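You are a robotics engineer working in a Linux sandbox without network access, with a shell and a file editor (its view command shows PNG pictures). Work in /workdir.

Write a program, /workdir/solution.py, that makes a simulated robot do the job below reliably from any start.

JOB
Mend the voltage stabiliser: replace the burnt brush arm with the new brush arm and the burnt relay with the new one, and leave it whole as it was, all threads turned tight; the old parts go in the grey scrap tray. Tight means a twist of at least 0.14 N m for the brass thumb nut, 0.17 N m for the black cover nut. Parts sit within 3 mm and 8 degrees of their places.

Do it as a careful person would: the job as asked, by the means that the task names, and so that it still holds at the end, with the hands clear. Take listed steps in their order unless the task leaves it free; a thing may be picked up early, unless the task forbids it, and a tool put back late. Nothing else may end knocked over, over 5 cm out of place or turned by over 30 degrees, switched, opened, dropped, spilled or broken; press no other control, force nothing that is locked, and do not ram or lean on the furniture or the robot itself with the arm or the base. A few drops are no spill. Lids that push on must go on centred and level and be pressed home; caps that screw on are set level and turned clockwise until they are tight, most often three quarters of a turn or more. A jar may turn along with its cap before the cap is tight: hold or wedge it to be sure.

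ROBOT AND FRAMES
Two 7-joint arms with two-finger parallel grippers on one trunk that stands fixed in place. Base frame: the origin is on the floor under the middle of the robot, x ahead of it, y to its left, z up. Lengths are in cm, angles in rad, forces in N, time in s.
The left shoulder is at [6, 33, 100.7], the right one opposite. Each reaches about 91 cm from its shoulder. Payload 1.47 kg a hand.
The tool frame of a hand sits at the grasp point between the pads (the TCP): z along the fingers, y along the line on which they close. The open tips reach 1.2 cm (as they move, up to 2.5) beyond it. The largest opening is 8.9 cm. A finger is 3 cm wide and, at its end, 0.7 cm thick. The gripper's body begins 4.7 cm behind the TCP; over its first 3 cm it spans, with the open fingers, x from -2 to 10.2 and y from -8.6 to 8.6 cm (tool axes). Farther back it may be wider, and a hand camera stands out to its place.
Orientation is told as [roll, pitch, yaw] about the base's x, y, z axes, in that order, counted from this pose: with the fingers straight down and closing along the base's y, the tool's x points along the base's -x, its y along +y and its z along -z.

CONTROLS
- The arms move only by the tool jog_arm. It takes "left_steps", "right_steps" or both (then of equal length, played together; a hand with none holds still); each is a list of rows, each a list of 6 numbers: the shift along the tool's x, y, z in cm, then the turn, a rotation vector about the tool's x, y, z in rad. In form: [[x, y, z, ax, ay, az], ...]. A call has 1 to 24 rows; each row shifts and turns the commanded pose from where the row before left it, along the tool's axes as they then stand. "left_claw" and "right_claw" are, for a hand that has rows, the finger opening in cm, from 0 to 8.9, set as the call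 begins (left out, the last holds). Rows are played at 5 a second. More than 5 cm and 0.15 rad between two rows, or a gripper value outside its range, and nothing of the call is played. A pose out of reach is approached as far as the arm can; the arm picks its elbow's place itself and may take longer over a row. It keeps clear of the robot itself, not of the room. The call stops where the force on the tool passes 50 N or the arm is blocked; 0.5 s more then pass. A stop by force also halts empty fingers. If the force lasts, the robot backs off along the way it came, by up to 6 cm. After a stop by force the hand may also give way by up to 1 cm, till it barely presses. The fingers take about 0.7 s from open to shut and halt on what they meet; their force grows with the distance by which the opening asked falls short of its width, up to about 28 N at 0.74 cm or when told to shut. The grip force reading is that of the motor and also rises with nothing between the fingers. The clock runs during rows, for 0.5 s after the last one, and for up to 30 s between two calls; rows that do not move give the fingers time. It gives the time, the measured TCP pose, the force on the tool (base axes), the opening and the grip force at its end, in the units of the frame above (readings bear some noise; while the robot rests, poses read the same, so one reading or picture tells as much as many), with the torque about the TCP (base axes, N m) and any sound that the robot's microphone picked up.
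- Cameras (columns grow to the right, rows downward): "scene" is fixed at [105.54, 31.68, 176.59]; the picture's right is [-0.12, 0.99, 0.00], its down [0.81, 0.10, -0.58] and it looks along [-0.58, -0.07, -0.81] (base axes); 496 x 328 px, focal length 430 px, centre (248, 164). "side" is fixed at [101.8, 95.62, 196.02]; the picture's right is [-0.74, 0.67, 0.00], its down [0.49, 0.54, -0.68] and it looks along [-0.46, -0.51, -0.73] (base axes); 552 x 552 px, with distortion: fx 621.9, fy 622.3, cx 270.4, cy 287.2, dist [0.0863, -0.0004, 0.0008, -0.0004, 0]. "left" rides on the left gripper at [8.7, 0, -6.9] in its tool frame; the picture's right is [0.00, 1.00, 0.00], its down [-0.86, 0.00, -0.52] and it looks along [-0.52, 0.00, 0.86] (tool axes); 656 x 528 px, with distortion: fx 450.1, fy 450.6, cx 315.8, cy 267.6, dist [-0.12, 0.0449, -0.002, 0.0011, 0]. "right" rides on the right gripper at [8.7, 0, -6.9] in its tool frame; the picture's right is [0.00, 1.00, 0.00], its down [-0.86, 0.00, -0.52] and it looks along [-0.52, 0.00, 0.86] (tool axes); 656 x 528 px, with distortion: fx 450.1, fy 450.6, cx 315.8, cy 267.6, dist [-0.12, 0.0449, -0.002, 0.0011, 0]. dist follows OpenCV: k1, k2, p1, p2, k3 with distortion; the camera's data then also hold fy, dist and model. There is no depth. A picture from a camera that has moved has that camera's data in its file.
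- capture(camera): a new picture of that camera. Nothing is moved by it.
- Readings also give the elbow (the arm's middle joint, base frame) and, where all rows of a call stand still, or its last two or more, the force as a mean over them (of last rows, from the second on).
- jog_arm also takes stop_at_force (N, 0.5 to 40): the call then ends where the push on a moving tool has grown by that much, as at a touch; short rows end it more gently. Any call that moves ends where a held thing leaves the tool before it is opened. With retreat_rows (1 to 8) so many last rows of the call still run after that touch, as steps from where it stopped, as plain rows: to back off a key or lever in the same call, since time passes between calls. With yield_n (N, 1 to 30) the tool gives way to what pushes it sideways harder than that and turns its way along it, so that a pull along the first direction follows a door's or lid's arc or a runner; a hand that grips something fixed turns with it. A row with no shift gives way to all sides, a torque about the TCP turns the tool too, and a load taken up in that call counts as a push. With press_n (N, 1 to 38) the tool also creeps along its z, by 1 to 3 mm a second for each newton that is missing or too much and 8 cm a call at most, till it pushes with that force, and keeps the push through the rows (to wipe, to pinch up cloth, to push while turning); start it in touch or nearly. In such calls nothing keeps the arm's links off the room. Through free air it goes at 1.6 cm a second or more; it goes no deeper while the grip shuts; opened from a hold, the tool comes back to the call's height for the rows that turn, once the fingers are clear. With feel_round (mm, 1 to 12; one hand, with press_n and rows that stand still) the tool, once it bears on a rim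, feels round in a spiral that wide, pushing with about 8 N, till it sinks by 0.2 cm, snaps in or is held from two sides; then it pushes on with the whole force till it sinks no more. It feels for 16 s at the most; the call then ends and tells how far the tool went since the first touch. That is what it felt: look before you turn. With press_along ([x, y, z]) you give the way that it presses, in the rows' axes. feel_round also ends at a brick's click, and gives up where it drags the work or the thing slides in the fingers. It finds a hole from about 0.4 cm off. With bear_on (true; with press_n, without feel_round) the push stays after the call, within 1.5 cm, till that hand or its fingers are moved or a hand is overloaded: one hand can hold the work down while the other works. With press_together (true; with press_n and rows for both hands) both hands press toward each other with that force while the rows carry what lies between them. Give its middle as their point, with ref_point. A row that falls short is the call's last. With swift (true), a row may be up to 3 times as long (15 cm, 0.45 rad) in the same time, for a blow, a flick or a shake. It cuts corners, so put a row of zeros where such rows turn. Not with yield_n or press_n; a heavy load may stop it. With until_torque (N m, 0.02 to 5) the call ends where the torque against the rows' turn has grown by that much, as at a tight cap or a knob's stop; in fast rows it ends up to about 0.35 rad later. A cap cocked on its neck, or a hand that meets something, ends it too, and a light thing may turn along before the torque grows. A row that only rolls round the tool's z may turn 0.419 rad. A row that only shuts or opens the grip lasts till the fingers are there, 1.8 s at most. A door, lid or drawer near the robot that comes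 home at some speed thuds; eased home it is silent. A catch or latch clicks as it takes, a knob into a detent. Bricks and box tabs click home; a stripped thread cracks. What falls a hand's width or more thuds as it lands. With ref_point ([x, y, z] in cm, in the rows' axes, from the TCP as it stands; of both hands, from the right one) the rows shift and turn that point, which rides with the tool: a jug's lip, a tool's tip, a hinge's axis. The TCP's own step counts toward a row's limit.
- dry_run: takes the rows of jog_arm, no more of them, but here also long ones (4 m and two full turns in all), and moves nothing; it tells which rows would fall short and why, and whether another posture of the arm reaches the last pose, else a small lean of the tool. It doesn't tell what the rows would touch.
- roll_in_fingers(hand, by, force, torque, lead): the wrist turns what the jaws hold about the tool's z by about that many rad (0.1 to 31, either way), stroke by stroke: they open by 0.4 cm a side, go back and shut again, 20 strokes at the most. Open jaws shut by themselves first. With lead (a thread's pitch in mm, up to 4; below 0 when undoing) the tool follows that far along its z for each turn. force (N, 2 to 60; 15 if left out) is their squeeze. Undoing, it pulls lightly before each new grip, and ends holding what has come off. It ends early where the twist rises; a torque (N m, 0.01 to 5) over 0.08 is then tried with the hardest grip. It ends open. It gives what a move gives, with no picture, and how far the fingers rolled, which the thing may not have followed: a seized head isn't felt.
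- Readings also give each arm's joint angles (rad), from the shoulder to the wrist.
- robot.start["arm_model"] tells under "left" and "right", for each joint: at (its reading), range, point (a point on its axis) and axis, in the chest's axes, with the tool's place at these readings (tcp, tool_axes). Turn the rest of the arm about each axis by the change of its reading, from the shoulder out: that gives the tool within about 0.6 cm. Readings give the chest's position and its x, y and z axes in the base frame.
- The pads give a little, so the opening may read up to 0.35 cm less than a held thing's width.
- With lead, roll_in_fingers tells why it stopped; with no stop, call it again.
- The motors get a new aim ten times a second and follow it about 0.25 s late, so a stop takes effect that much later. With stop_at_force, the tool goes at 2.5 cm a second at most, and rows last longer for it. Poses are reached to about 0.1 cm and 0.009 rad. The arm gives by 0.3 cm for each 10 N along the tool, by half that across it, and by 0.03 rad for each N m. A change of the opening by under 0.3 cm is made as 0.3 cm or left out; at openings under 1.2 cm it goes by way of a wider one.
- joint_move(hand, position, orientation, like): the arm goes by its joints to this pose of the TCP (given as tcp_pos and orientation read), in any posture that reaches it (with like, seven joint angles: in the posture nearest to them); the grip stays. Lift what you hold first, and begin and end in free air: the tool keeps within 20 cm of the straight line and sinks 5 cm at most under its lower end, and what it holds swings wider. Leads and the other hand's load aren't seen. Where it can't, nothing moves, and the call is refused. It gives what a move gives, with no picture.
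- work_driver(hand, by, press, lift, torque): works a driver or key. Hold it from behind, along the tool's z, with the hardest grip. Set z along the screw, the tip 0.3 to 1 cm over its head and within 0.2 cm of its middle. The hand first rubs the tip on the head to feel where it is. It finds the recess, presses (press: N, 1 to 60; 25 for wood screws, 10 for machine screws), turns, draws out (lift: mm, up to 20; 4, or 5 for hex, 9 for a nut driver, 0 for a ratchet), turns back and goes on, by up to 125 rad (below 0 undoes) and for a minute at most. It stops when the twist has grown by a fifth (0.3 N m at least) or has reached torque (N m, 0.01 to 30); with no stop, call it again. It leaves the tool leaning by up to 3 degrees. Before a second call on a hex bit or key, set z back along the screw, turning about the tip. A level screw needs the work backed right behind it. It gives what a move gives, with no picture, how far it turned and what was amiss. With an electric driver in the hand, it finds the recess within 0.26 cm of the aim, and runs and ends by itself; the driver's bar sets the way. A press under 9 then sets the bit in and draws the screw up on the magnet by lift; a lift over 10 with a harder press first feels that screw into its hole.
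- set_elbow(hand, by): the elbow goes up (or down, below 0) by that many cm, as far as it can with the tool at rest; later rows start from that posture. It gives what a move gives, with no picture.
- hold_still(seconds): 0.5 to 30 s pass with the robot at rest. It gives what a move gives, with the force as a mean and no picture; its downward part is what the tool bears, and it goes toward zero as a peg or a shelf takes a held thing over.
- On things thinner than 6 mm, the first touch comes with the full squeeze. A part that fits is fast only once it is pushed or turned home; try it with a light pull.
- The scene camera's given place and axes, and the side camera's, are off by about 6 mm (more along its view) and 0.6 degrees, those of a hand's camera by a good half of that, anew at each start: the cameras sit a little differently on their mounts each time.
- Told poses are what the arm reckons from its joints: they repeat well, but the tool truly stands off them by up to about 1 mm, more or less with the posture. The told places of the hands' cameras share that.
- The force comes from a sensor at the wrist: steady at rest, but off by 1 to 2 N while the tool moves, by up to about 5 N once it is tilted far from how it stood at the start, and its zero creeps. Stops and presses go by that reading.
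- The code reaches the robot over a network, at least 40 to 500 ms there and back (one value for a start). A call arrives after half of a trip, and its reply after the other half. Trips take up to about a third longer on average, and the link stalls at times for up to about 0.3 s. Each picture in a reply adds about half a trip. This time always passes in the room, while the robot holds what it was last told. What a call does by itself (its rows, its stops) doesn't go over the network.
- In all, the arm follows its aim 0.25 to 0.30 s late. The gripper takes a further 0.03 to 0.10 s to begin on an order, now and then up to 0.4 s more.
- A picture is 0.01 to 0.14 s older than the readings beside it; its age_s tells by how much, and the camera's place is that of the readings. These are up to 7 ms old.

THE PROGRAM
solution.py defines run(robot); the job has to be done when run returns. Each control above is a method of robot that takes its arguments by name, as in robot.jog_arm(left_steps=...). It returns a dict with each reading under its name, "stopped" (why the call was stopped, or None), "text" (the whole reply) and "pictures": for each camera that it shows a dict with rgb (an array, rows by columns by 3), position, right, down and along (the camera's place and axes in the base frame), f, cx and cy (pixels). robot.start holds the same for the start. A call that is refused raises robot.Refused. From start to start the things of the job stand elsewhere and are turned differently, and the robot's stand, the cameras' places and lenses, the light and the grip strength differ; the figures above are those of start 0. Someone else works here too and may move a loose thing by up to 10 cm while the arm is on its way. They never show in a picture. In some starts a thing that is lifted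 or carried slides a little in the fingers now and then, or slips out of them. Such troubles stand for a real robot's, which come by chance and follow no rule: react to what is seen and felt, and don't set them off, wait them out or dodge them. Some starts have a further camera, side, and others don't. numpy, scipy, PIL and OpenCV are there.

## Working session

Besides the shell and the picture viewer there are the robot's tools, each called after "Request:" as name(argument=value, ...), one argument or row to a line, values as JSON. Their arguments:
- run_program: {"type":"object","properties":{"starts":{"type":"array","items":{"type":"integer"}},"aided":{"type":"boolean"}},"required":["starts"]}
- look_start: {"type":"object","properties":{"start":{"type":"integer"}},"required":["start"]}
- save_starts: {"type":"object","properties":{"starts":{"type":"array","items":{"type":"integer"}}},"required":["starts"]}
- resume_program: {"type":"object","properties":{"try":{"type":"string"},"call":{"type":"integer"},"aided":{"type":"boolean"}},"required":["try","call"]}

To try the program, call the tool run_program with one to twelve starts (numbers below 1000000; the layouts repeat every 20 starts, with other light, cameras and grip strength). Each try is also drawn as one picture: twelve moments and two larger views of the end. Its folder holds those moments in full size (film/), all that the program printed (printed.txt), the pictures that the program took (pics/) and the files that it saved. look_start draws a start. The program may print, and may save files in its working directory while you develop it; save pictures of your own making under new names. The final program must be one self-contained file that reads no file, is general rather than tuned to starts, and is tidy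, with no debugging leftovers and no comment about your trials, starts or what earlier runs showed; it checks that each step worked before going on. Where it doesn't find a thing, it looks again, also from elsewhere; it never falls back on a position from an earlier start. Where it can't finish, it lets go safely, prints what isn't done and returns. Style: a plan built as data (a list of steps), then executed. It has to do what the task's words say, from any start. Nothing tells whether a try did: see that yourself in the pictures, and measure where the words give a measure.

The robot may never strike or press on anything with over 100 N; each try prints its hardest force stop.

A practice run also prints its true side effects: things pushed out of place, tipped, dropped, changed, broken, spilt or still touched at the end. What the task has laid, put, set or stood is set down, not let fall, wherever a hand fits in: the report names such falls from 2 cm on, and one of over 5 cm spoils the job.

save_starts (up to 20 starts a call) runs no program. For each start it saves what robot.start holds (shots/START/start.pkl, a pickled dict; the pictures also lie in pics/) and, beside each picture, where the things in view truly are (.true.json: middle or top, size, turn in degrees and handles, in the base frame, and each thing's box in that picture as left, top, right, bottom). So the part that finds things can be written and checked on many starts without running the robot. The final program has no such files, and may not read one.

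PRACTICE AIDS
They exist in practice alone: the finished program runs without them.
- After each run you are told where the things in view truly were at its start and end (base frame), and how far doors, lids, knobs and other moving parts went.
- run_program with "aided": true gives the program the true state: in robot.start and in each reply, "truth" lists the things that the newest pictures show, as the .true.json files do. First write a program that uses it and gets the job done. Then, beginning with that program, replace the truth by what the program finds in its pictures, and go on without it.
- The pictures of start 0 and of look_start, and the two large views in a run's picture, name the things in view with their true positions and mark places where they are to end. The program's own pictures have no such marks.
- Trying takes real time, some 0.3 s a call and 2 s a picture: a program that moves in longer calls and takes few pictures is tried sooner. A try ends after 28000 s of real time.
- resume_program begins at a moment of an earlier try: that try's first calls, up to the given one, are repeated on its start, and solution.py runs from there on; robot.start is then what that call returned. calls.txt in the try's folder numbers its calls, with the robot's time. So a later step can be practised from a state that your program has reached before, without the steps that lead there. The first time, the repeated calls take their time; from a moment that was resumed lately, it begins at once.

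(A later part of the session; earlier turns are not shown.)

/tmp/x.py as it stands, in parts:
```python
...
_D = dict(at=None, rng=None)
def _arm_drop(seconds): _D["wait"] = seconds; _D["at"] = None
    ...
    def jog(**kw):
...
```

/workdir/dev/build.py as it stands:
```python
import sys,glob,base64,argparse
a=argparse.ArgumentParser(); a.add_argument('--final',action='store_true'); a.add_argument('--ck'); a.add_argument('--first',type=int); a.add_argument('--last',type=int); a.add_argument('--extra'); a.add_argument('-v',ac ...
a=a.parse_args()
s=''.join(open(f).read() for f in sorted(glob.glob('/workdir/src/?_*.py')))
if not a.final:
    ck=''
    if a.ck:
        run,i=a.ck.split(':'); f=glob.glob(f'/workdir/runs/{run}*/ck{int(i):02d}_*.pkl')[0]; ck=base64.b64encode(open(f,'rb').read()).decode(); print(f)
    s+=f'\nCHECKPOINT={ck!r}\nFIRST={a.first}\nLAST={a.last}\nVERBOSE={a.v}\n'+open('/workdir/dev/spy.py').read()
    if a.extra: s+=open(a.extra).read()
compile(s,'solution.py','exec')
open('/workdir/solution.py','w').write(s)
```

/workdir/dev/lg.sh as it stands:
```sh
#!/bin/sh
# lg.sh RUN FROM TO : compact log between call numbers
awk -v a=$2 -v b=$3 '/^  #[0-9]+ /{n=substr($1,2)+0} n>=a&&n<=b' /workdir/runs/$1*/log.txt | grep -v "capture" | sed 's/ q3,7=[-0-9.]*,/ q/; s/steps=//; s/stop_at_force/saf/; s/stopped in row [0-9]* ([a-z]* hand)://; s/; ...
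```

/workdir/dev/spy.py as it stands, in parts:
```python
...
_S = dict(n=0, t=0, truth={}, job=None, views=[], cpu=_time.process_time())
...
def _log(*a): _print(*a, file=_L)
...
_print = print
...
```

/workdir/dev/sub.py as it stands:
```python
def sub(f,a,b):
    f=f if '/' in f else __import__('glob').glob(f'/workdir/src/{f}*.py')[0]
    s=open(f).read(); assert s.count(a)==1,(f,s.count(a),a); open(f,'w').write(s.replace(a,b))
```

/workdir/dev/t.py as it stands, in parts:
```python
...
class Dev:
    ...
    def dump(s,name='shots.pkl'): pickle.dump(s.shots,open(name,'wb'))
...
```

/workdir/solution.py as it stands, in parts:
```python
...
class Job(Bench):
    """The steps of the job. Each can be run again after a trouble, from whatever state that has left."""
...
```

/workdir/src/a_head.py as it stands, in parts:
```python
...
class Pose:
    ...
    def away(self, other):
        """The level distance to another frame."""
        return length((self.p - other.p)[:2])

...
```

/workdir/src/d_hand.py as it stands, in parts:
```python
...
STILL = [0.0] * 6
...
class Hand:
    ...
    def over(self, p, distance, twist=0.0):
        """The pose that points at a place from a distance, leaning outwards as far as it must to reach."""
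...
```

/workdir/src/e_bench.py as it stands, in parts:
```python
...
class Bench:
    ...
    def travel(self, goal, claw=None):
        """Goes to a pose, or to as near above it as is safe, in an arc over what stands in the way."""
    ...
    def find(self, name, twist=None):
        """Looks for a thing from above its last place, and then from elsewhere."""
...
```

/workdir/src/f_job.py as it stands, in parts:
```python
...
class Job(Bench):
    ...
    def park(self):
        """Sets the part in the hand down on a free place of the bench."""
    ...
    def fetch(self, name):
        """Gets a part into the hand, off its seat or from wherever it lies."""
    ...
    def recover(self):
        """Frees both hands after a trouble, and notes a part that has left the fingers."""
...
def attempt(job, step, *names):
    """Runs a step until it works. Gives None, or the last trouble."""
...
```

Request:
resume_program(
  try="034_start176",
  call=679,
  aided=true,
)

```text
start 176: the program ran to its end; ended at 1908 s after 257 calls; force stops 0; side effects: none; picture: runs/035_start176/film.png
truly, at the start (base frame, cm): voltage stabiliser middle [56.5, 20.0, 81.1], turned -113.0 degrees; new brush arm middle [58.2, 1.1, 77.6], turned -103.0 degrees; red steel cover middle [56.5, 20.0, 82.4], turned -113.0 degrees; new relay middle [64.0, -0.2, 78.9], turned -103.0 degrees; black cover nut middle [57.4, 12.0, 85.8], turned -113.0 degrees; black cover nut middle [55.6, 28.0, 85.8], turned -113.0 degrees; scrap top [50.6, -17.4, 76.4], turned -97.0 degrees; green spares tray middle [61.1, 0.5, 76.8], turned -103.0 degrees; grey scrap tray middle [50.6, -17.4, 77.4], turned -97.0 degrees
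truly, at the end (base frame, cm): voltage stabiliser middle [56.5, 20.0, 81.1], turned -114.0 degrees; new brush arm middle [57.3, 20.7, 81.8], turned -114.0 degrees; red steel cover middle [56.5, 20.1, 82.4], turned -114.0 degrees; new relay middle [53.8, 15.9, 80.5], turned -115.0 degrees; black cover nut middle [57.3, 12.0, 85.8], turned -75.0 degrees; black cover nut middle [55.6, 28.0, 85.8], turned -20.0 degrees; burnt brush arm middle [50.6, -19.6, 77.0], turned 133.0 degrees; burnt relay middle [51.8, -15.3, 77.8], turned -153.0 degrees; scrap top [50.6, -17.4, 76.4], turned -97.0 degrees
truly, parts that move: nipper handle turns from 0 (shut) to 30 (open) degrees: 29.8 at the start, 29.8 to 29.8 on the way, 29.8 at the end
T#787 the second cover nut does not get tight
calls 936 time 1907.5
```

```bash
cd /workdir && sh dev/lg.sh 035_start176 780 880 170 | grep "TRUE black\|match first\|TROUBLE\|GRASP\|shut_on\|let_go\|set_down" | head -50; grep "PROUD\|torque asked" runs/035_start176/log.txt | cut -c1-220
```

```text
 TRUE black cover nut 57.3 12.0 86.3 32.0 180
 match first cover nut n4 (57.30,12.02,85.51 y-5.3 t0.5) -> (57.28,12.05,85.02 y-5.3 t0.9) mid[57.28, 12.04, 85.82] g0.54
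 #784 t1587.8 set_down>tare 3:[0] > p[44.97,6.03,81.05] F[1.58,-1.1,-0.45] Tz0.0 w2.4 q0.058 
 #785 t1589.8 set_down>feel 6:[0.11,0.02,1.76] saf=4 > p[45.1,5.95,79.33] F[1.2,-1.1,-0.6] Tz0.0 w2.4 q0.058 
 #786 t1591.7 set_down>feel 15:[-0.05,0.03,1.74] saf=3.0 > p[45.08,5.95,78.83] F[1.4,-1.1,0.3] Tz0.0 w2.4 q0.061 STOP 
 #787 t1592.8 let_go>claw 1:[0] claw=3.44 > p[45.07,5.95,78.82] F[1.26,-1.05,-0.12] Tz0.0 w3.48 q0.061 
TROUBLE the second cover nut does not get tight @ _run_module_as_main>_run_code><module>>run>attempt>screw_on
 TRUE black cover nut 45.1 5.9 76.8 -120.0 180
 TRUE black cover nut 55.6 28.0 85.8 -20.0 0
 match first cover nut n20 (45.03,6.00,75.99 y0.0 t0.0) -> (45.07,5.99,77.46 y0.0 t178.3) mid[45.09, 5.98, 76.66] g0.93
 match first cover nut n7 (45.07,5.99,77.46 y0.0 t178.3) -> (45.07,5.99,77.46 y0.0 t178.3) mid[45.09, 5.98, 76.66] g0.93
 match first cover nut n7 (45.11,5.97,75.86 y0.0 t1.7) -> (45.04,5.93,75.50 y0.0 t3.4) mid[45.07, 5.97, 76.3] g0.78
 match first cover nut n7 (45.07,5.99,77.46 y0.0 t178.3) -> (45.06,5.99,77.48 y0.0 t179.6) mid[45.06, 5.98, 76.68] g0.87
 match first cover nut n7 (45.11,5.97,75.86 y0.0 t1.7) -> (45.03,5.95,75.48 y0.0 t2.4) mid[45.05, 5.98, 76.28] g0.74
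 match first cover nut n5 (45.06,5.98,77.48 y0.0 t180.0) -> (45.00,6.05,77.48 y0.0 t180.0) mid[45.0, 6.05, 76.68] g0.71
 #814 t1653.7 shut_on>claw 1:[0] claw=0.0 > p[45.52,5.47,79.04] F[1.31,-1.4,-0.48] Tz-0.01 w2.32 q-0.04 
 match first cover nut n4 (44.94,6.01,77.48 y0.6 t179.9) -> (44.93,6.02,77.51 y0.6 t178.6) mid[44.95, 6.01, 76.71] g0.49
 #818 t1667.9 set_down>tare 3:[0] > p[41.02,0.72,80.97] F[2.37,-0.35,-0.17] Tz0.09 w2.32 q2.655 
 #819 t1669.8 set_down>feel 6:[-1.52,-0.03,0.86] saf=4 > p[40.97,0.72,79.19] F[2.4,0.0,-0.3] Tz0.04 w2.32 q2.709 
 #820 t1672.2 set_down>feel 14:[-1.43,-0.02,0.86,0,-0.01,-0.0] saf=3.0 > p[40.98,0.77,78.57] F[2.3,0.0,0.5] Tz0.06 w2.32 q2.723 STOP 
 #821 t1673.3 let_go>claw 1:[0] claw=3.44 > p[40.97,0.77,78.57] F[2.14,-0.05,0.02] Tz0.06 w3.4 q2.723 
 TRUE black cover nut 42.7 1.3 77.1 -82.0 90
 match first cover nut n20 (42.59,1.03,76.04 y0.0 t0.0) -> (43.80,1.47,77.07 y-81.0 t91.5) mid[43.01, 1.35, 77.05] g0.77
 match first cover nut n7 (43.80,1.47,77.07 y-81.0 t91.5) -> (43.80,1.47,77.08 y-81.1 t91.6) mid[43.01, 1.35, 77.05] g0.77
 match first cover nut n7 (42.22,1.22,77.03 y-81.0 t88.5) -> (41.83,1.16,77.06 y-81.5 t88.5) mid[42.62, 1.28, 77.08] g0.79
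 match first cover nut n7 (43.80,1.47,77.08 y-81.1 t91.6) -> (43.79,1.46,77.10 y-81.9 t92.0) mid[43.0, 1.34, 77.07] g0.67
 match first cover nut n7 (42.22,1.22,77.03 y-81.1 t88.4) -> (41.83,1.17,77.07 y-82.2 t88.4) mid[42.62, 1.28, 77.1] g0.72
 match first cover nut n20 (42.61,1.35,76.25 y0.0 t0.0) -> (41.83,1.18,77.07 y97.9 t88.2) mid[42.62, 1.28, 77.09] g0.72
 match first cover nut n7 (41.83,1.18,77.07 y97.9 t88.2) -> (41.83,1.17,77.06 y97.9 t88.2) mid[42.63, 1.28, 77.09] g0.72
 match first cover nut n7 (43.42,1.39,77.12 y97.9 t91.8) -> (43.79,1.46,77.12 y98.5 t92.1) mid[43.0, 1.35, 77.09] g0.64
 match first cover nut n5 (41.83,1.17,77.09 y97.8 t90.0) -> (41.83,1.14,77.09 y100.8 t90.0) mid[42.61, 1.29, 77.09] g0.77
 #841 t1716.2 shut_on>claw 1:[0] claw=0.0 > p[43.49,1.4,79.5] F[1.01,-1.52,0.03] Tz-0.02 w2.4 q0.726 
 TRUE black cover nut 42.7 1.3 77.1 -81.0 90
 match first cover nut n4 (41.83,1.16,77.10 y101.0 t90.0) -> (41.70,1.14,76.98 y101.0 t87.7) mid[42.49, 1.29, 77.02] g0.50
 #845 t1722.6 set_down>tare 3:[0] > p[44.11,4.29,81.01] F[1.69,-0.71,-0.67] Tz0.24 w2.4 q2.421 
 #846 t1724.5 set_down>feel 6:[-1.47,-0.07,0.92,0.01,0,-0.0] saf=4 > p[44.07,4.39,79.31] F[1.5,-0.7,-0.7] Tz0.23 w2.4 q2.442 
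 #847 t1726.8 set_down>feel 15:[-1.5,0.02,0.86,0,-0.01,0.0] saf=3.0 > p[44.05,4.4,78.73] F[1.5,-1.0,0.0] Tz0.27 w2.4 q2.447 STOP 
 #848 t1727.9 let_go>claw 1:[0] claw=3.44 > p[44.05,4.4,78.73] F[1.54,-1.05,-0.36] Tz0.25 w3.48 q2.447 
 TRUE black cover nut 44.7 5.5 76.8 -68.0 0
 TRUE black cover nut 55.6 28.0 85.8 -20.0 0
 match first cover nut n20 (44.57,5.64,75.94 y0.0 t0.0) -> (44.63,5.52,75.88 y0.0 t0.9) mid[44.61, 5.52, 76.68] g0.91
 match first cover nut n7 (44.63,5.52,75.88 y0.0 t0.9) -> (44.63,5.52,75.88 y0.0 t0.9) mid[44.61, 5.52, 76.68] g0.90
 match first cover nut n7 (44.60,5.52,77.48 y0.0 t179.1) -> (44.60,5.52,77.81 y-0.0 t179.3) mid[44.6, 5.53, 77.01] g0.69
 match first cover nut n7 (44.63,5.52,75.88 y0.0 t0.9) -> (44.64,5.52,75.92 y0.0 t1.9) mid[44.62, 5.53, 76.72] g0.86
 match first cover nut n7 (44.60,5.52,77.48 y0.0 t179.1) -> (44.57,5.53,77.90 y0.0 t178.1) mid[44.6, 5.53, 77.1] g0.59
 match first cover nut n5 (44.62,5.53,75.92 y-99.2 t0.0) -> (44.57,5.55,75.92 y-99.2 t0.0) mid[44.57, 5.55, 76.72] g0.87
 #868 t1767.0 shut_on>claw 1:[0] claw=0.0 > p[44.64,5.42,78.77] F[1.19,-1.14,-0.01] Tz0.01 w2.28 q0.023 
 TRUE black cover nut 44.7 5.4 76.8 -68.0 0
 match first cover nut n4 (44.58,5.48,75.90 y-99.2 t0.2) -> (44.63,5.46,75.95 y-99.2 t1.4) mid[44.61, 5.46, 76.75] g0.53
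 TRUE black cover nut 57.3 12.1 89.8 -53.0 0
  #926 t1885.0 screw_on roll_in_fingers by=12 force=28 torque=0.27 lead=1.0 -> l p[57.29,11.99,87.8] F[1.66,-1.12,0.28] Tz0.0 w3.64 q3,7=-0.07,-0.396 STOP fingers rolled: 0.175 | strokes: 2 | stopped: the twist at the wr
     PROUD second cover nut 0.01
```

```bash
cd /workdir && cat > dev/x10.py <<'E'

_keep = Job.keep
def _kp(self, name, grip):
    _keep(self, name, grip)
    if _D.get("next") is not None: _arm_drop(_D.pop("next"))
Job.keep = _kp
def extra(job):
    global TRIES
    TRIES = 3
    for step, t in CASES:
        _D["next"] = t; _log("CASE", step, t); tr = attempt(job, step, "cover"); _print("CASE", step, t, tr or "OK", _S["n"]); _log("CASE END", tr or "OK")
        _D["wait"] = None; _pk.dump(_S["views"], open("views.pkl", "wb"))
        if tr: break
CASES = [("put_on", 6.3), ("take_off", 4.0), ("put_on", 6.9), ("take_off", 7.0), ("put_on", 7.6), ("take_off", 7.7), ("put_on", 9.0), ("take_off", 8.4)]
E
cat dev/x7.py dev/x10.py > /tmp/x.py; python dev/build.py --ck 034_start174:14 --last 14 --extra /tmp/x.py; sh dev/lg.sh 034_start174 556 566 150
```

```text
/workdir/runs/034_start174/ck14_545.pkl
 #556 t954.5 reach>settle 1:[-0.03,0.05,0.02,0,0,-0.01] > p[53.06,52.13,88.0] F[-0.7,0.5,1.0] Tz-0.01 w3.41 q-1.716 
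 #557 t955.3 reach>settle 1:[0.04,0,-0.01,-0.01,0,0.0] > p[53.11,52.04,88.03] F[-0.8,0.6,1.1] Tz-0.02 w3.41 q-1.707 
 #558 t956.3 shut_on>claw 1:[0] claw=0.0 > p[53.1,52.03,88.02] F[-1.26,0.6,0.98] Tz0.0 w1.41 q-1.707 
 TRUE red steel cover 53.0 52.2 81.6 -78.0 0
 match cover n4 (52.96,52.04,75.30 y102.3 t0.2) -> (52.96,52.02,75.24 y102.3 t0.3) mid[52.99, 52.07, 86.14] g0.98
 #560 t958.0 lift_out>feel 4:[0,0,-1.2] saf=9 > p[53.06,52.03,89.17] F[-0.8,1.1,-2.3] Tz-0.01 w1.41 q-1.71 
 #561 t959.0 lift_out>move 2:[0,0,-0.5] > p[53.07,52.03,89.72] F[-0.7,0.7,-2.2] Tz-0.01 w1.41 q-1.71 
 #562 t960.2 travel>move 3:[-0.01,0.01,-3.66] > p[53.09,52.05,93.34] F[-0.7,0.9,-2.0] Tz-0.01 w1.41 q-1.719 
 #563 t961.9 present>travel 5:[12.33,1.78,-6.06] > p[53.93,39.6,99.42] F[-1.1,0.7,-2.8] Tz-0.01 w1.41 q-1.485 
FORCED DROP cover
 #564 t963.1 present>travel 2:[0] claw=2.01 > p[53.94,39.65,99.39] F[-0.65,0.82,0.32] Tz-0.01 w2.05 q-1.487 
 #565 t964.3 present>travel 2:[0] claw=0.0 > p[53.94,39.64,99.38] F[-0.65,0.78,1.07] Tz-0.01 w0.0 q-1.487 
TROUBLE the part slipped from the fingers @ present>travel>arrive>follow>jog>read
 #566 t965.5 recover 3:[0] > p[53.94,39.64,99.38] F[-0.65,0.79,1.1] Tz-0.01 w0.0 q-1.487 
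```

Request:
resume_program(
  try="034_start174",
  call=545,
  aided=true,
)

```text
start 174: the program ran to its end; ended at 1010 s after 45 calls; force stops 0; side effects: none; picture: runs/036_start174/film.png
truly, at the start (base frame, cm): voltage stabiliser middle [55.0, 25.0, 81.1], turned -78.0 degrees; new brush arm middle [48.9, -4.1, 77.6], turned -97.0 degrees; red steel cover middle [55.0, 25.0, 82.4], turned -78.0 degrees; new relay middle [54.9, -4.7, 78.9], turned -97.0 degrees; black cover nut middle [60.4, 19.0, 85.8], turned -78.0 degrees; black cover nut middle [49.6, 31.0, 85.8], turned -78.0 degrees; scrap top [49.3, -24.0, 76.4], turned -128.0 degrees; green spares tray middle [51.9, -4.3, 76.8], turned -97.0 degrees; grey scrap tray middle [49.3, -24.0, 77.4], turned -128.0 degrees; large screwdriver middle [86.0, 33.5, 77.1], turned -15.0 degrees; soldering iron cord middle [77.1, 28.5, 76.7]
truly, at the end (base frame, cm): voltage stabiliser middle [55.0, 25.0, 81.1], turned -78.0 degrees; new brush arm middle [55.1, 26.0, 81.8], turned -78.0 degrees; red steel cover middle [55.0, 25.0, 82.4], turned -78.0 degrees; new relay middle [55.2, 20.1, 80.6], turned -77.0 degrees; black cover nut middle [44.0, 11.2, 76.8], turned -123.0 degrees; black cover nut middle [59.9, 8.3, 76.8], turned -23.0 degrees; burnt brush arm middle [50.7, -22.4, 77.0], turned -53.0 degrees; burnt relay middle [46.5, -24.5, 78.4], turned -143.0 degrees; scrap top [49.3, -24.0, 76.4], turned -128.0 degrees; soldering iron cord middle [77.1, 28.5, 76.7]; large screwdriver middle [86.0, 33.5, 77.1], turned -15.0 degrees; green spares tray middle [51.9, -4.3, 76.8], turned -97.0 degrees; nipper handle middle [86.5, 34.0, 77.8], turned to 29.8 degrees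 (shut 0.0, open 30.0); wire nippers middle [85.8, 38.7, 76.7], turned 5.0 degrees; small screwdriver middle [88.3, 29.2, 76.7], turned -18.0 degrees
truly, parts that move: nipper handle turns from 0 (shut) to 30 (open) degrees: 29.8 at the start, 29.8 to 29.8 on the way, 29.8 at the end; tweezer leaf turns from 0 (shut) to 3 (open) degrees: 3.2 at the start, 3.2 to 3.2 on the way, 3.2 at the end
drop cover 564
T#566 the part slipped from the fingers
T#578 the chassis is not to be seen
T#589 the chassis is not to be seen
CASE put_on 6.3 the chassis is not to be seen 589
calls 590 time 1010.4
```

```bash
cd /workdir && python - <<'E'
import sys; sys.path.insert(0,'dev')
from sub import sub
sub('f_job','''        if not self.held:
            self.find("chassis")
        planned''','''        if not self.held and "cover" not in self.astray and self.at["cover"].away(self.at["chassis"]) > 15:
            self.find("chassis")
        elif not self.held and name != "cover":
            self.find("cover")
        planned''')
E
grep -n "def away" -A4 src/a_head.py; python dev/build.py --ck 034_start174:14 --last 14 --extra /tmp/x.py
```

```text
90:    def away(self, other):
91-        """The level distance to another frame."""
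92-        return length((self.p - other.p)[:2])
93-
94-    @property
/workdir/runs/034_start174/ck14_545.pkl
```

Request:
resume_program(
  try="034_start174",
  call=545,
  aided=true,
)

```text
start 174: the program ran to its end; ended at 1629 s after 439 calls; force stops 0; side effects: none; picture: runs/037_start174/film.png
truly, at the start (base frame, cm): voltage stabiliser middle [55.0, 25.0, 81.1], turned -78.0 degrees; new brush arm middle [48.9, -4.1, 77.6], turned -97.0 degrees; red steel cover middle [55.0, 25.0, 82.4], turned -78.0 degrees; new relay middle [54.9, -4.7, 78.9], turned -97.0 degrees; black cover nut middle [60.4, 19.0, 85.8], turned -78.0 degrees; black cover nut middle [49.6, 31.0, 85.8], turned -78.0 degrees; scrap top [49.3, -24.0, 76.4], turned -128.0 degrees; green spares tray middle [51.9, -4.3, 76.8], turned -97.0 degrees; grey scrap tray middle [49.3, -24.0, 77.4], turned -128.0 degrees; large screwdriver middle [86.0, 33.5, 77.1], turned -15.0 degrees; soldering iron cord middle [77.1, 28.5, 76.7]
truly, at the end (base frame, cm): voltage stabiliser middle [55.0, 25.0, 81.1], turned -78.0 degrees; new brush arm middle [55.1, 26.0, 81.8], turned -78.0 degrees; red steel cover middle [53.1, 52.3, 81.6], turned -78.0 degrees; new relay middle [55.2, 20.1, 80.6], turned -77.0 degrees; brass thumb nut middle [54.8, 27.6, 83.3], turned -87.0 degrees; black cover nut middle [44.0, 11.2, 76.8], turned -123.0 degrees; black cover nut middle [59.9, 8.3, 76.8], turned -23.0 degrees; burnt brush arm middle [50.7, -22.4, 77.0], turned -53.0 degrees; burnt relay middle [46.5, -24.5, 78.4], turned -143.0 degrees; scrap top [49.3, -24.0, 76.4], turned -128.0 degrees; large screwdriver middle [86.0, 33.5, 77.1], turned -15.0 degrees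; soldering iron cord middle [77.1, 28.5, 76.7]; wire nippers middle [85.8, 38.7, 76.7], turned 5.0 degrees; nipper handle middle [86.5, 34.0, 77.8], turned to 29.8 degrees (shut 0.0, open 30.0); small screwdriver middle [88.3, 29.2, 76.7], turned -18.0 degrees; red test probe middle [92.0, 36.8, 77.0], turned -137.0 degrees
truly, parts that move: nipper handle turns from 0 (shut) to 30 (open) degrees: 29.8 at the start, 29.8 to 29.8 on the way, 29.8 at the end; tweezer leaf turns from 0 (shut) to 3 (open) degrees: 3.2 at the start, 3.2 to 3.2 on the way, 3.2 at the end; iron temperature wheel turns from -125 (shut) to 125 (open) degrees: 25 at the start, 25 to 25 on the way, 25 at the end
drop cover 561
T#563 the part slipped from the fingers
CASE put_on 6.3 OK 603
drop cover 618
T#620 the part slipped from the fingers
CASE take_off 4.0 OK 652
drop cover 671
T#673 the part slipped from the fingers
CASE put_on 6.9 OK 714
drop cover 729
T#731 the part slipped from the fingers
CASE take_off 7.0 OK 764
drop cover 781
T#783 the part slipped from the fingers
CASE put_on 7.6 OK 820
drop cover 834
T#836 the part slipped from the fingers
CASE take_off 7.7 OK 872
drop cover 893
T#895 the part slipped from the fingers
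CASE put_on 9.0 OK 934
drop cover 948
T#950 the part slipped from the fingers
CASE take_off 8.4 OK 983
calls 984 time 1628.9
```

```bash
cd /workdir && grep -A8 "FORCED" runs/037_start174/log.txt | grep -c . ; awk '/FORCED/{f=1} /TRUE red/{if(f){print; f=0}}' runs/037_start174/log.txt; grep -c "STOP" runs/037_start174/log.txt
```

```text
79
       TRUE red steel cover 55.1 24.9 82.4 -78.0 0
       TRUE red steel cover 55.0 24.9 82.4 -77.0 0
       TRUE red steel cover 55.0 25.0 82.4 -78.0 0
       TRUE red steel cover 50.7 30.7 85.2 -63.0 31
       TRUE red steel cover 54.9 25.0 82.4 -78.0 0
       TRUE red steel cover 53.5 36.2 85.2 -103.0 31
       TRUE red steel cover 55.0 25.0 82.4 -78.0 0
       TRUE red steel cover 47.9 42.0 82.0 -46.0 3
8
```

```bash
cd /workdir && cat > dev/x11.py <<'E'

# drops at given (step: seconds after the grasp)
_keep = Job.keep
_hook0 = _hook
def _hook(job, index, step):
    _hook0(job, index, step); _D["step"] = index; _D["wait"] = None
def _kp(self, name, grip):
    _keep(self, name, grip)
    if _D.get("step") in DROPS: _arm_drop(DROPS.pop(_D["step"]))
Job.keep = _kp
E
sh dev/lg.sh 034_start170 304 308 120; sh dev/lg.sh 034_start172 440 500 110 | grep -v "match\|TRUE" | sed -n '/shut_on/,/let_go/p' | tail -32
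(cat dev/x7.py dev/x11.py; echo 'DROPS={9:8.3,12:36}') > /tmp/x.py; python dev/build.py --ck 034_start170:9 --last 13 --extra /tmp/x.py
```

```text
 #304 t538.9 reach>move 2:[0.03,0.03,0,-0.01,0,0.0] > p[57.38,24.86,87.59] F[-1.2,-0.2,-0.2] Tz0.01 w2.71 q1.285 
 #305 t541.3 reach>feel 9:[-0.06,0.01,3.22] saf=6 > p[57.35,24.79,84.33] F[-1.2,-0.2,-0.1] Tz0.0 w2.71 q1.276 
 #306 t542.3 shut_on>claw 1:[0] claw=0.0 > p[57.35,24.79,84.35] F[-1.16,-0.2,0.06] Tz0.0 w1.58 q1.276 
 match burnt arm n4 (57.55,25.47,81.60 y-112.4 t0.2) -> (57.48,25.30,81.45 y-112.4 t0.7) mid[56.89, 23.87, 81.97] g0.15
 #308 t544.4 lift_out>feel 7:[0,0.01,-2.45] saf=9 > p[57.35,24.76,86.86] F[-1.1,-0.2,-0.4] Tz0.0 w1.58 q1.285 
 #476 t823.3 shut_on>claw 1:[0] claw=0.0 > p[45.14,17.33,82.81] F[0.03,0.05,0.35] Tz-0.03 w2.79 q0.342 
 #478 t825.0 fetch>unplug 5:[0,0,-0.3] > p[45.14,17.34,82.81] F[1.21,-2.39,-5.34] Tz-0.02 w2.79 q0.34 
 #479 t826.6 fetch>unplug 5:[0,0,-0.3] > p[45.13,17.35,82.82] F[4.02,-3.54,-12.2] Tz-0.02 w2.79 q0.339 
 #480 t828.2 fetch>unplug 5:[0,0,-0.3] > p[45.09,17.35,82.91] F[5.94,-4.17,-16.93] Tz-0.03 w2.79 q0.335 
 #481 t829.8 fetch>unplug 5:[0,0,-0.3] > p[45.08,17.35,83.09] F[6.19,-3.62,-19.21] Tz-0.06 w2.79 q0.34 
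 #482 t831.3 fetch>unplug 5:[0,0,-0.3] > p[45.18,17.34,84.28] F[-0.1,-0.21,-0.31] Tz-0.02 w2.79 q0.337 heard: 
 #483 t833.1 unplug>move 6:[0.02,0.02,-8.0] > p[45.11,17.38,92.29] F[0.3,0.0,-0.3] Tz-0.02 w2.79 q0.293 
 #484 t835.2 stand_by>travel 7:[-0.74,-13.97,-3.71] > p[45.24,31.37,95.98] F[0.2,-0.1,-0.2] Tz-0.02 w2.79 q-0.
 #485 t836.2 release_chassis>relax 2:[0.23,2.29,-0.78,-0.05,0.01,0.01] -> r p[38.44,14.57,86.45] F[-0.5,0.9,1.
 #486 t838.4 release_chassis>move 8:[0.05,8.71,-4.91] -> r p[38.46,14.59,96.37] F[-0.2,0.3,0.1] Tz-0.04 w0.0 q
 #487 t843.1 release_chassis>swing joint_move -> r p[28.04,-51.97,105.94] F[-0.1,-0.1,0.1] Tz0.01 w0.0 q1.232 
 GRASP burnt relay [-0.04 -0. 0.09] [-0.07 0. 0.04] 2.8 
 #489 t848.4 look_at>travel 22:[25.58,48.23,6.79,-0.04,0.07,0.93] > p[44.79,-25.4,91.28] F[-0.1,0.1,0.2] Tz-0.
 #491 t850.0 descend>travel 4:[0.98,2.0,6.83,0,0.12,-0.0] > p[44.08,-28.05,84.66] F[0.0,0.2,0.2] Tz-0.03 w2.79
 #493 t851.3 descend>travel 2:[-0.25,-0.04,1.38] > p[44.14,-28.07,83.29] F[0.0,0.2,0.0] Tz-0.02 w2.79 q0.239 
 #494 t852.8 descend>feel 1:[-0.1,0,0.41,0,-0.01,0.0] saf=7 > p[44.07,-28.13,82.82] F[-0.2,0.1,0.2] Tz-0.01 w2
 #495 t854.0 set_down>tare 3:[0] > p[44.1,-28.12,82.8] F[-0.26,0.07,0.18] Tz-0.01 w2.79 q0.229 
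 #496 t855.8 set_down>feel 6:[-0.37,-0.06,1.59] saf=4 > p[44.2,-28.07,81.14] F[0.2,0.0,0.3] Tz-0.02 w2.79 q0.2
 #497 t857.9 set_down>feel 14:[-0.39,0.06,1.63,-0.01,0,0.0] saf=3.0 > p[44.19,-28.09,80.7] F[-0.1,0.1,1.3] Tz0
 #498 t858.9 let_go>claw 1:[0] claw=3.8 > p[44.19,-28.08,80.69] F[-0.15,-0.02,0.72] Tz0.0 w3.81 q0.246 
/workdir/runs/034_start170/ck09_296.pkl
```

Request:
resume_program(
  try="034_start170",
  call=296,
  aided=true,
)

```text
start 170: the program ran to its end; ended at 867 s after 214 calls; force stops 0; side effects: none; picture: runs/038_start170/film.png
truly, at the start (base frame, cm): voltage stabiliser middle [56.3, 23.2, 81.1], turned -112.0 degrees; new brush arm middle [60.7, 1.6, 77.6], turned -87.0 degrees; red steel cover middle [56.3, 23.2, 82.4], turned -112.0 degrees; new relay middle [66.7, 2.1, 78.9], turned -87.0 degrees; black cover nut middle [57.3, 15.2, 85.8], turned -112.0 degrees; black cover nut middle [55.2, 31.2, 85.8], turned -112.0 degrees; scrap top [59.9, -15.3, 76.4], turned -74.0 degrees; green spares tray middle [63.7, 1.9, 76.8], turned -87.0 degrees; grey scrap tray middle [59.9, -15.3, 77.4], turned -74.0 degrees
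truly, at the end (base frame, cm): voltage stabiliser middle [56.3, 23.2, 81.1], turned -112.0 degrees; new brush arm middle [57.1, 23.9, 81.8], turned -113.0 degrees; red steel cover middle [61.1, 50.0, 81.6], turned -113.0 degrees; new relay middle [66.7, 2.1, 78.9], turned -87.0 degrees; brass thumb nut middle [57.6, 25.4, 83.3], turned -124.0 degrees; black cover nut middle [70.0, 37.0, 76.8], turned -106.0 degrees; black cover nut middle [69.0, 17.0, 76.8], turned -79.0 degrees; burnt brush arm middle [57.7, -13.3, 77.0], turned 141.0 degrees; burnt relay middle [61.0, -16.2, 77.9], turned -130.0 degrees; scrap top [60.0, -15.4, 76.4], turned -74.0 degrees; grey scrap tray middle [60.0, -15.4, 77.4], turned -74.0 degrees; green spares tray middle [63.7, 1.9, 76.8], turned -87.0 degrees; white solvent dish middle [84.0, -19.0, 77.7], turned -90.0 degrees; steel parts dish middle [92.0, -8.0, 77.0], turned -90.0 degrees; alcohol bottle middle [100.0, -19.5, 81.8], turned -90.0 degrees; spliced stiff wire middle [102.2, -9.4, 76.3], turned -82.0 degrees
truly, parts that move: nipper handle turns from 0 (shut) to 30 (open) degrees: 29.8 at the start, 29.8 to 29.8 on the way, 29.8 at the end
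drop burnt arm 314
T#316 the part slipped from the fingers
calls 510 time 866.7
```

```bash
cd /workdir && sh dev/lg.sh 038_start170 316 360 150 | grep -v "g0.[0-4]" | head -56
```

```text
 #316 t555.4 descend>travel 2:[0] claw=0.0 > p[59.18,-14.5,88.56] F[-1.16,-0.26,-0.25] Tz0.01 w0.0 q0.068 
TROUBLE the part slipped from the fingers @ descend>travel>arrive>follow>jog>read
 #317 t556.6 recover 3:[0] > p[59.18,-14.5,88.56] F[-1.15,-0.25,-0.22] Tz0.01 w0.0 q0.068 
 #318 t557.6 recover>claw 1:[0] claw=2.7 > p[59.18,-14.5,88.56] F[-1.17,-0.25,-0.19] Tz0.01 w2.67 q0.068 
 #319 t559.6 recover>feel 7:[-0.32,-0.01,-3.02] saf=15 > p[58.73,-14.15,91.55] F[-1.3,-0.2,-0.2] Tz0.01 w2.67 q0.066 
 #320 t561.0 look_at>travel 4:[-1.46,-0.09,-7.47,0,0.03,-0.06] claw=7.0 > p[57.39,-12.73,98.98] F[-1.0,-0.3,-0.3] Tz0.01 w7.0 q0.12 
 TRUE burnt brush arm 60.0 -14.9 77.0 134.0 9
 #322 t565.0 look_at>travel 16:[0.06,0.07,0.06,0,0,2.0] claw=7.0 > p[57.29,-12.86,98.84] F[-1.3,-0.2,-0.2] Tz0.01 w7.0 q-1.798 
 #324 t570.5 look_at>travel 24:[-0.03,0.01,-0.06,0,0,-3.31] claw=7.0 > p[57.26,-12.88,98.93] F[-1.3,-0.6,-0.5] Tz0.02 w7.0 q1.379 
 #325 t572.3 look_at>travel 6:[0,-0.01,-0.01,0,0,-0.69] claw=7.0 > p[57.29,-12.9,98.84] F[-1.2,-0.6,-0.6] Tz0.01 w7.0 q2.037 
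 match scrap tray n5 (59.87,-15.29,76.00 y106.4 t0.0) -> (59.86,-15.28,76.00 y106.3 t0.0) mid[59.86, -15.28, 76.17] g0.99
 match burnt arm n20 (60.77,-16.33,76.80 y130.0 t0.0) -> (60.92,-15.96,76.57 y133.8 t8.9) mid[59.9, -14.92, 77.3] g0.94
 match burnt arm n8 (60.92,-15.96,76.57 y133.8 t8.9) -> (60.92,-15.96,76.57 y133.8 t8.9) mid[59.9, -14.92, 77.3] g0.93
 cpu 3.2
 #327 t577.2 look_at>travel 5:[-0.47,1.41,9.76] claw=7.0 > p[59.16,-14.16,89.28] F[-1.3,-0.4,-0.3] Tz0.01 w7.0 q2.028 
 #329 t581.2 look_at>travel 16:[-0.02,0.07,0.02,0,0,2.0] claw=7.0 > p[59.2,-14.34,89.28] F[-1.1,-0.5,-0.2] Tz0.01 w7.0 q0.133 
 #331 t585.1 look_at>travel 16:[-0.03,-0.02,0.07,0,-0.01,2.0] claw=7.0 > p[59.2,-14.34,89.29] F[-1.2,-0.6,-0.3] Tz0.02 w7.0 q-1.77 
 match burnt arm n8 (60.92,-15.96,76.57 y133.8 t8.9) -> (60.92,-15.95,76.54 y133.7 t9.1) mid[59.92, -14.91, 77.28] g0.92
 #333 t589.1 descend>travel 15:[0.36,-0.61,6.3,0.04,0.03,-1.85] claw=2.7 > p[60.22,-15.39,83.18] F[-1.3,-0.7,0.0] Tz0.02 w2.64 q-0.005 
 #334 t590.1 descend>feel 2:[-0.03,-0.04,0.5] saf=7 > p[60.35,-15.43,82.62] F[-1.3,-0.6,0.1] Tz0.02 w2.64 q-0.007 
 match burnt arm n5 (60.92,-15.95,76.54 y133.7 t9.1) -> (60.89,-15.92,76.54 y133.7 t9.1) mid[59.88, -14.88, 77.28] g0.95
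 #336 t591.2 reach>move 2:[-0.05,-0.01,-0.01] > p[60.23,-15.38,82.64] F[-1.2,-0.6,-0.1] Tz0.02 w2.64 q0.002 
 #337 t593.6 reach>feel 9:[-0.4,-0.05,3.24,-0.01,-0.01,-0.0] saf=6 > p[60.44,-15.36,79.41] F[-1.3,-0.5,0.0] Tz0.02 w2.64 q-0.005 
 #338 t594.5 reach>settle 1:[-0.07,0.06,0.02] > p[60.43,-15.36,79.41] F[-1.1,-0.5,0.0] Tz0.02 w2.64 q-0.005 
 #339 t595.3 reach>settle 1:[-0.04,0.03,0.02] > p[60.33,-15.32,79.3] F[-1.3,-0.5,0.1] Tz0.02 w2.64 q0.012 
 #340 t596.2 reach>settle 1:[0.03,0,-0.04,-0.01,0,0.0] > p[60.3,-15.37,79.45] F[-1.3,-0.7,0.1] Tz0.03 w2.64 q-0.003 
 #341 t597.2 shut_on>claw 1:[0] claw=0.0 > p[60.3,-15.37,79.46] F[-1.44,-0.66,-0.21] Tz0.02 w1.58 q-0.003 
 TRUE burnt brush arm 59.9 -15.0 77.0 133.0 9
 match burnt arm n4 (60.90,-15.95,76.48 y133.6 t9.2) -> (60.91,-15.95,76.55 y133.6 t8.6) mid[59.9, -14.9, 77.27] g0.61
 #343 t598.8 lift_out>feel 4:[0.16,-0.01,-1.19] saf=9 > p[60.31,-15.38,80.62] F[-1.4,-0.7,-0.4] Tz0.03 w1.58 q-0.005 
 TRUE burnt brush arm 59.9 -14.9 78.2 133.0 9
 match burnt arm n4 (60.90,-15.93,77.75 y133.6 t8.6) -> (60.90,-15.93,77.75 y133.6 t8.8) mid[59.89, -14.88, 78.48] g0.54
 match burnt arm n4 (60.90,-15.93,77.75 y133.6 t8.6) -> (60.90,-15.93,77.75 y133.6 t8.8) mid[59.89, -14.88, 78.48] g0.54
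 GRASP burnt arm [ 0.01 0. -0.05] [-0. 0. -0.01] -0.2 
 #345 t600.0 travel>move 2:[0.08,-0.01,-0.58] > p[60.3,-15.35,81.19] F[-1.3,-0.6,-0.4] Tz0.02 w1.58 q-0.005 
 #346 t601.6 look_at>travel 5:[-0.33,0.28,-10.03,0,-0.05,-0.08] > p[58.98,-14.52,91.13] F[-1.4,-0.5,-0.2] Tz0.01 w1.58 q0.061 
 TRUE burnt brush arm 58.5 -14.1 88.7 138.0 11
 match scrap tray n5 (59.86,-15.28,76.00 y106.3 t0.0) -> (59.84,-15.26,76.00 y106.4 t0.0) mid[59.84, -15.26, 76.17] g0.99
 #348 t603.4 descend>travel 4:[-1.09,-0.23,7.44,0,-0.09,0.0] > p[58.62,-13.96,83.58] F[-1.6,-0.6,-0.2] Tz0.0 w1.58 q0.054 
 #349 t604.3 descend>feel 1:[0.49,-0.07,-0.06] saf=7 > p[59.07,-14.24,83.71] F[-1.6,-0.6,-0.7] Tz0.01 w1.58 q0.051 
 TRUE burnt brush arm 58.4 -13.6 81.3 138.0 17
 match scrap tray n5 (59.84,-15.26,76.00 y106.4 t0.0) -> (59.63,-15.32,76.00 y106.4 t0.0) mid[59.63, -15.32, 76.17] g0.71
 #351 t605.6 descend>travel 2:[-0.4,0.23,0.95] > p[58.64,-14.1,82.71] F[-1.4,-0.5,-0.6] Tz0.0 w1.58 q0.056 
 #352 t606.6 descend>feel 2:[0.27,0.04,0.83] saf=7 > p[58.76,-14.27,81.92] F[-1.5,-0.4,-0.5] Tz-0.01 w1.58 q0.047 
 #353 t607.8 set_down>tare 3:[0] > p[58.76,-14.26,81.92] F[-1.48,-0.45,-0.52] Tz-0.01 w1.58 q0.047 
 #354 t609.6 set_down>feel 6:[0.07,0,1.74,0,0,-0.01] saf=4 > p[58.76,-14.39,80.2] F[-1.4,-0.7,-0.5] Tz0.0 w1.58 q0.061 
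 #355 t611.7 set_down>feel 15:[-0.02,-0.09,1.72] saf=3.0 > p[58.93,-14.34,79.66] F[-1.3,-0.8,0.1] Tz0.0 w1.58 q0.059 STOP 
 #356 t612.7 let_go>claw 1:[0] claw=2.7 > p[58.93,-14.34,79.65] F[-1.44,-0.63,-0.11] Tz0.0 w2.71 q0.059 
STEP 10 ('put_on', 'new arm') call 356 t612.7 level 76.00
 #357 t614.1 travel>move 4:[-0.5,-0.02,-3.73] > p[58.48,-13.93,83.38] F[-1.4,-0.7,-0.4] Tz0.0 w2.71 q0.059 
 #358 t617.8 look_at>travel 15:[-17.9,-31.93,-11.58,0,0,-0.6] claw=7.0 > p[56.45,23.22,94.9] F[-1.5,-0.6,-0.4] Tz0.01 w7.03 q0.049 
 TRUE grey scrap tray 60.0 -15.4 77.4 -74.0 0
 match chassis n5 (56.19,23.22,76.00 y-112.3 t0.0) -> (56.21,23.25,76.00 y-112.4 t0.0) mid[56.21, 23.25, 76.42] g0.71
 #360 t620.5 look_at>travel 10:[10.14,19.43,6.06,0.01,0.01,0.34] claw=7.0 > p[60.67,1.5,88.86] F[-1.5,-0.5,-0.2] Tz0.0 w7.03 q0.099 
```

```bash
cd /workdir && cat > dev/x12.py <<'E'

def _drop_at(job, name, place, rng):
    job.fetch(name); job.hand is job.left or (job.park(), job.fetch(name))
    job.travel(job.left.over(place, 8, rng.uniform(-2, 2)))
    _arm_drop(0.0)
    try: job.left.jog([STILL])
    except Trouble: pass
    job.recover()
def _case(job, name, then, place, rng):
    try: _drop_at(job, name, place, rng)
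    except Trouble as t: _print("CASE", name, "setup failed", t); attempt(job, "recover"); return
    _log("CASE", name); tr = attempt(job, then, name); _print("CASE", name, then, tr or "OK", _S["n"]); _log("CASE END", name, tr or "OK")
    if tr: attempt(job, "recover"); job.held and attempt(job, "park")
    _pk.dump(_S["views"], open("views.pkl", "wb"))
def extra(job):
    global TRIES
    TRIES = 3; rng = np.random.default_rng(3)
    tray, spares = job.at["scrap tray"], job.at["spares tray"]
    _case(job, "burnt arm", "scrap", tray @ [1.5, 1, 0], rng)
    _case(job, "new arm", "put_on", spares.p + [-9, -11, 0], rng)
    _case(job, "burnt relay", "scrap", tray @ [-2, -1, 0], rng)
    _case(job, "new relay", "plug_in", spares.p + [1, -10, 0], rng)
E
cat dev/x7.py dev/x12.py > /tmp/x.py; python dev/build.py --ck 034_start165:9 --last 9 --extra /tmp/x.py
```

```text
/workdir/runs/034_start165/ck09_321.pkl
```

```bash
cd /workdir && ls src dev runs | head -120 && wc -l src/*.py solution.py
```

```text
dev:
base.py
build.py
ckl.py
drops.py
e1.py
e2.py
e3.py
e4.py
e5.py
e6.py
e7.py
g1.py
g10.py
g11.py
g12.py
g13.py
g14.py
g15.py
g16.py
g2.py
g3.py
g4.py
g5.py
g6.py
g7.py
g8.py
g9.py
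hdr.py
k2.py
kin.py
lg.sh
m0.pkl
mont.py
mounts.pkl
mp.py
n1.py
n2.py
n3.py
n4.py
n5.py
n6.py
off.py
p0.pkl
p1.py
p1.sh
p2.py
p3.py
spy.py
sub.py
t.py
vis.py
x0.py
x1.py
x10.py
x11.py
x12.py
x2.py
x3.py
x4.py
x5.py
x6.py
x7.py
x8.py
x9.py

runs:
002_start0
003_start0
004_start0
005_start0
006_start0
007_start0
007_start21
007_start4
007_start42
007_start68
007_start97
008_start3
009_start0
009_start1
009_start2
009_start3
010_start0
010_start1
010_start2
010_start3
011_start3
012_start3
013_start3
014_start3
015_start3
016_start3
017_start3
018_start3
019_start3
020_start3
021_start3
022_start2
022_start3
023_start13
023_start7
024_start7
025_start7
026_start7
027_start7
028_start7
029_start7
030_start101
030_start102
030_start104
030_start105
030_start106
030_start108
030_start109
030_start110
030_start115
030_start117
031_start120
031_start121
   169 src/a_head.py
   501 src/b_vision.py
   127 src/c_things.py
   196 src/d_hand.py
   113 src/d_room.py
   360 src/e_bench.py
   672 src/f_job.py
  2293 solution.py
  4431 total
```

Request:
resume_program(
  try="034_start165",
  call=321,
  aided=true,
)

```text
start 165: the program ran to its end; ended at 1389 s after 449 calls; force stops 0; side effects: vs relay is still touched; picture: runs/039_start165/film.png
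truly, at the start (base frame, cm): voltage stabiliser middle [62.5, 21.3, 81.1], turned -94.0 degrees; new brush arm middle [62.2, -10.0, 77.6], turned -107.0 degrees; red steel cover middle [62.5, 21.3, 82.4], turned -94.0 degrees; new relay middle [68.0, -11.6, 78.9], turned -106.0 degrees; black cover nut middle [66.1, 14.1, 85.8], turned -94.0 degrees; black cover nut middle [59.0, 28.6, 85.8], turned -94.0 degrees; scrap top [65.3, -30.9, 76.4], turned -81.0 degrees; green spares tray middle [65.1, -10.7, 76.8], turned -106.0 degrees
truly, at the end (base frame, cm): voltage stabiliser middle [62.5, 21.3, 81.1], turned -94.0 degrees; new brush arm middle [63.1, 22.3, 81.8], turned -94.0 degrees; red steel cover middle [62.1, 47.9, 81.6], turned -94.0 degrees; new relay middle [61.4, 16.6, 80.6], turned -94.0 degrees; brass thumb nut middle [51.0, 33.9, 76.7], turned -145.0 degrees; black cover nut middle [63.0, 4.0, 76.8], turned -165.0 degrees; black cover nut middle [53.1, 4.9, 76.8], turned -100.0 degrees; burnt brush arm middle [66.0, -33.8, 77.2], turned 2.0 degrees; burnt relay middle [67.1, -28.6, 78.4], turned 92.0 degrees; scrap top [65.2, -30.9, 76.4], turned -81.0 degrees; soldering iron cord middle [87.1, 23.5, 76.7]; green spares tray middle [65.1, -10.7, 76.8], turned -106.0 degrees; large screwdriver middle [96.0, 28.5, 77.1], turned -15.0 degrees; nipper handle middle [96.5, 29.0, 77.8], turned to 29.8 degrees (shut 0.0, open 30.0); small screwdriver middle [98.3, 24.2, 76.7], turned -18.0 degrees; wire nippers middle [95.8, 33.7, 76.7], turned 5.0 degrees
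truly, parts that move: nipper handle turns from 0 (shut) to 30 (open) degrees: 29.8 at the start, 29.8 to 29.8 on the way, 29.8 at the end; iron temperature wheel turns from -125 (shut) to 125 (open) degrees: 25 at the start, 25 to 25 on the way, 25 at the end; tweezer leaf turns from 0 (shut) to 3 (open) degrees: 3.2 at the start, 3.2 to 3.2 on the way, 3.2 at the end
drop burnt arm 338
T#340 the part slipped from the fingers
CASE burnt arm scrap OK 383
drop new arm 399
T#401 the part slipped from the fingers
CASE new arm put_on OK 521
drop burnt relay 568
T#570 the part slipped from the fingers
CASE burnt relay scrap OK 610
drop new relay 622
T#624 the part slipped from the fingers
CASE new relay plug_in OK 769
calls 770 time 1389.2
```

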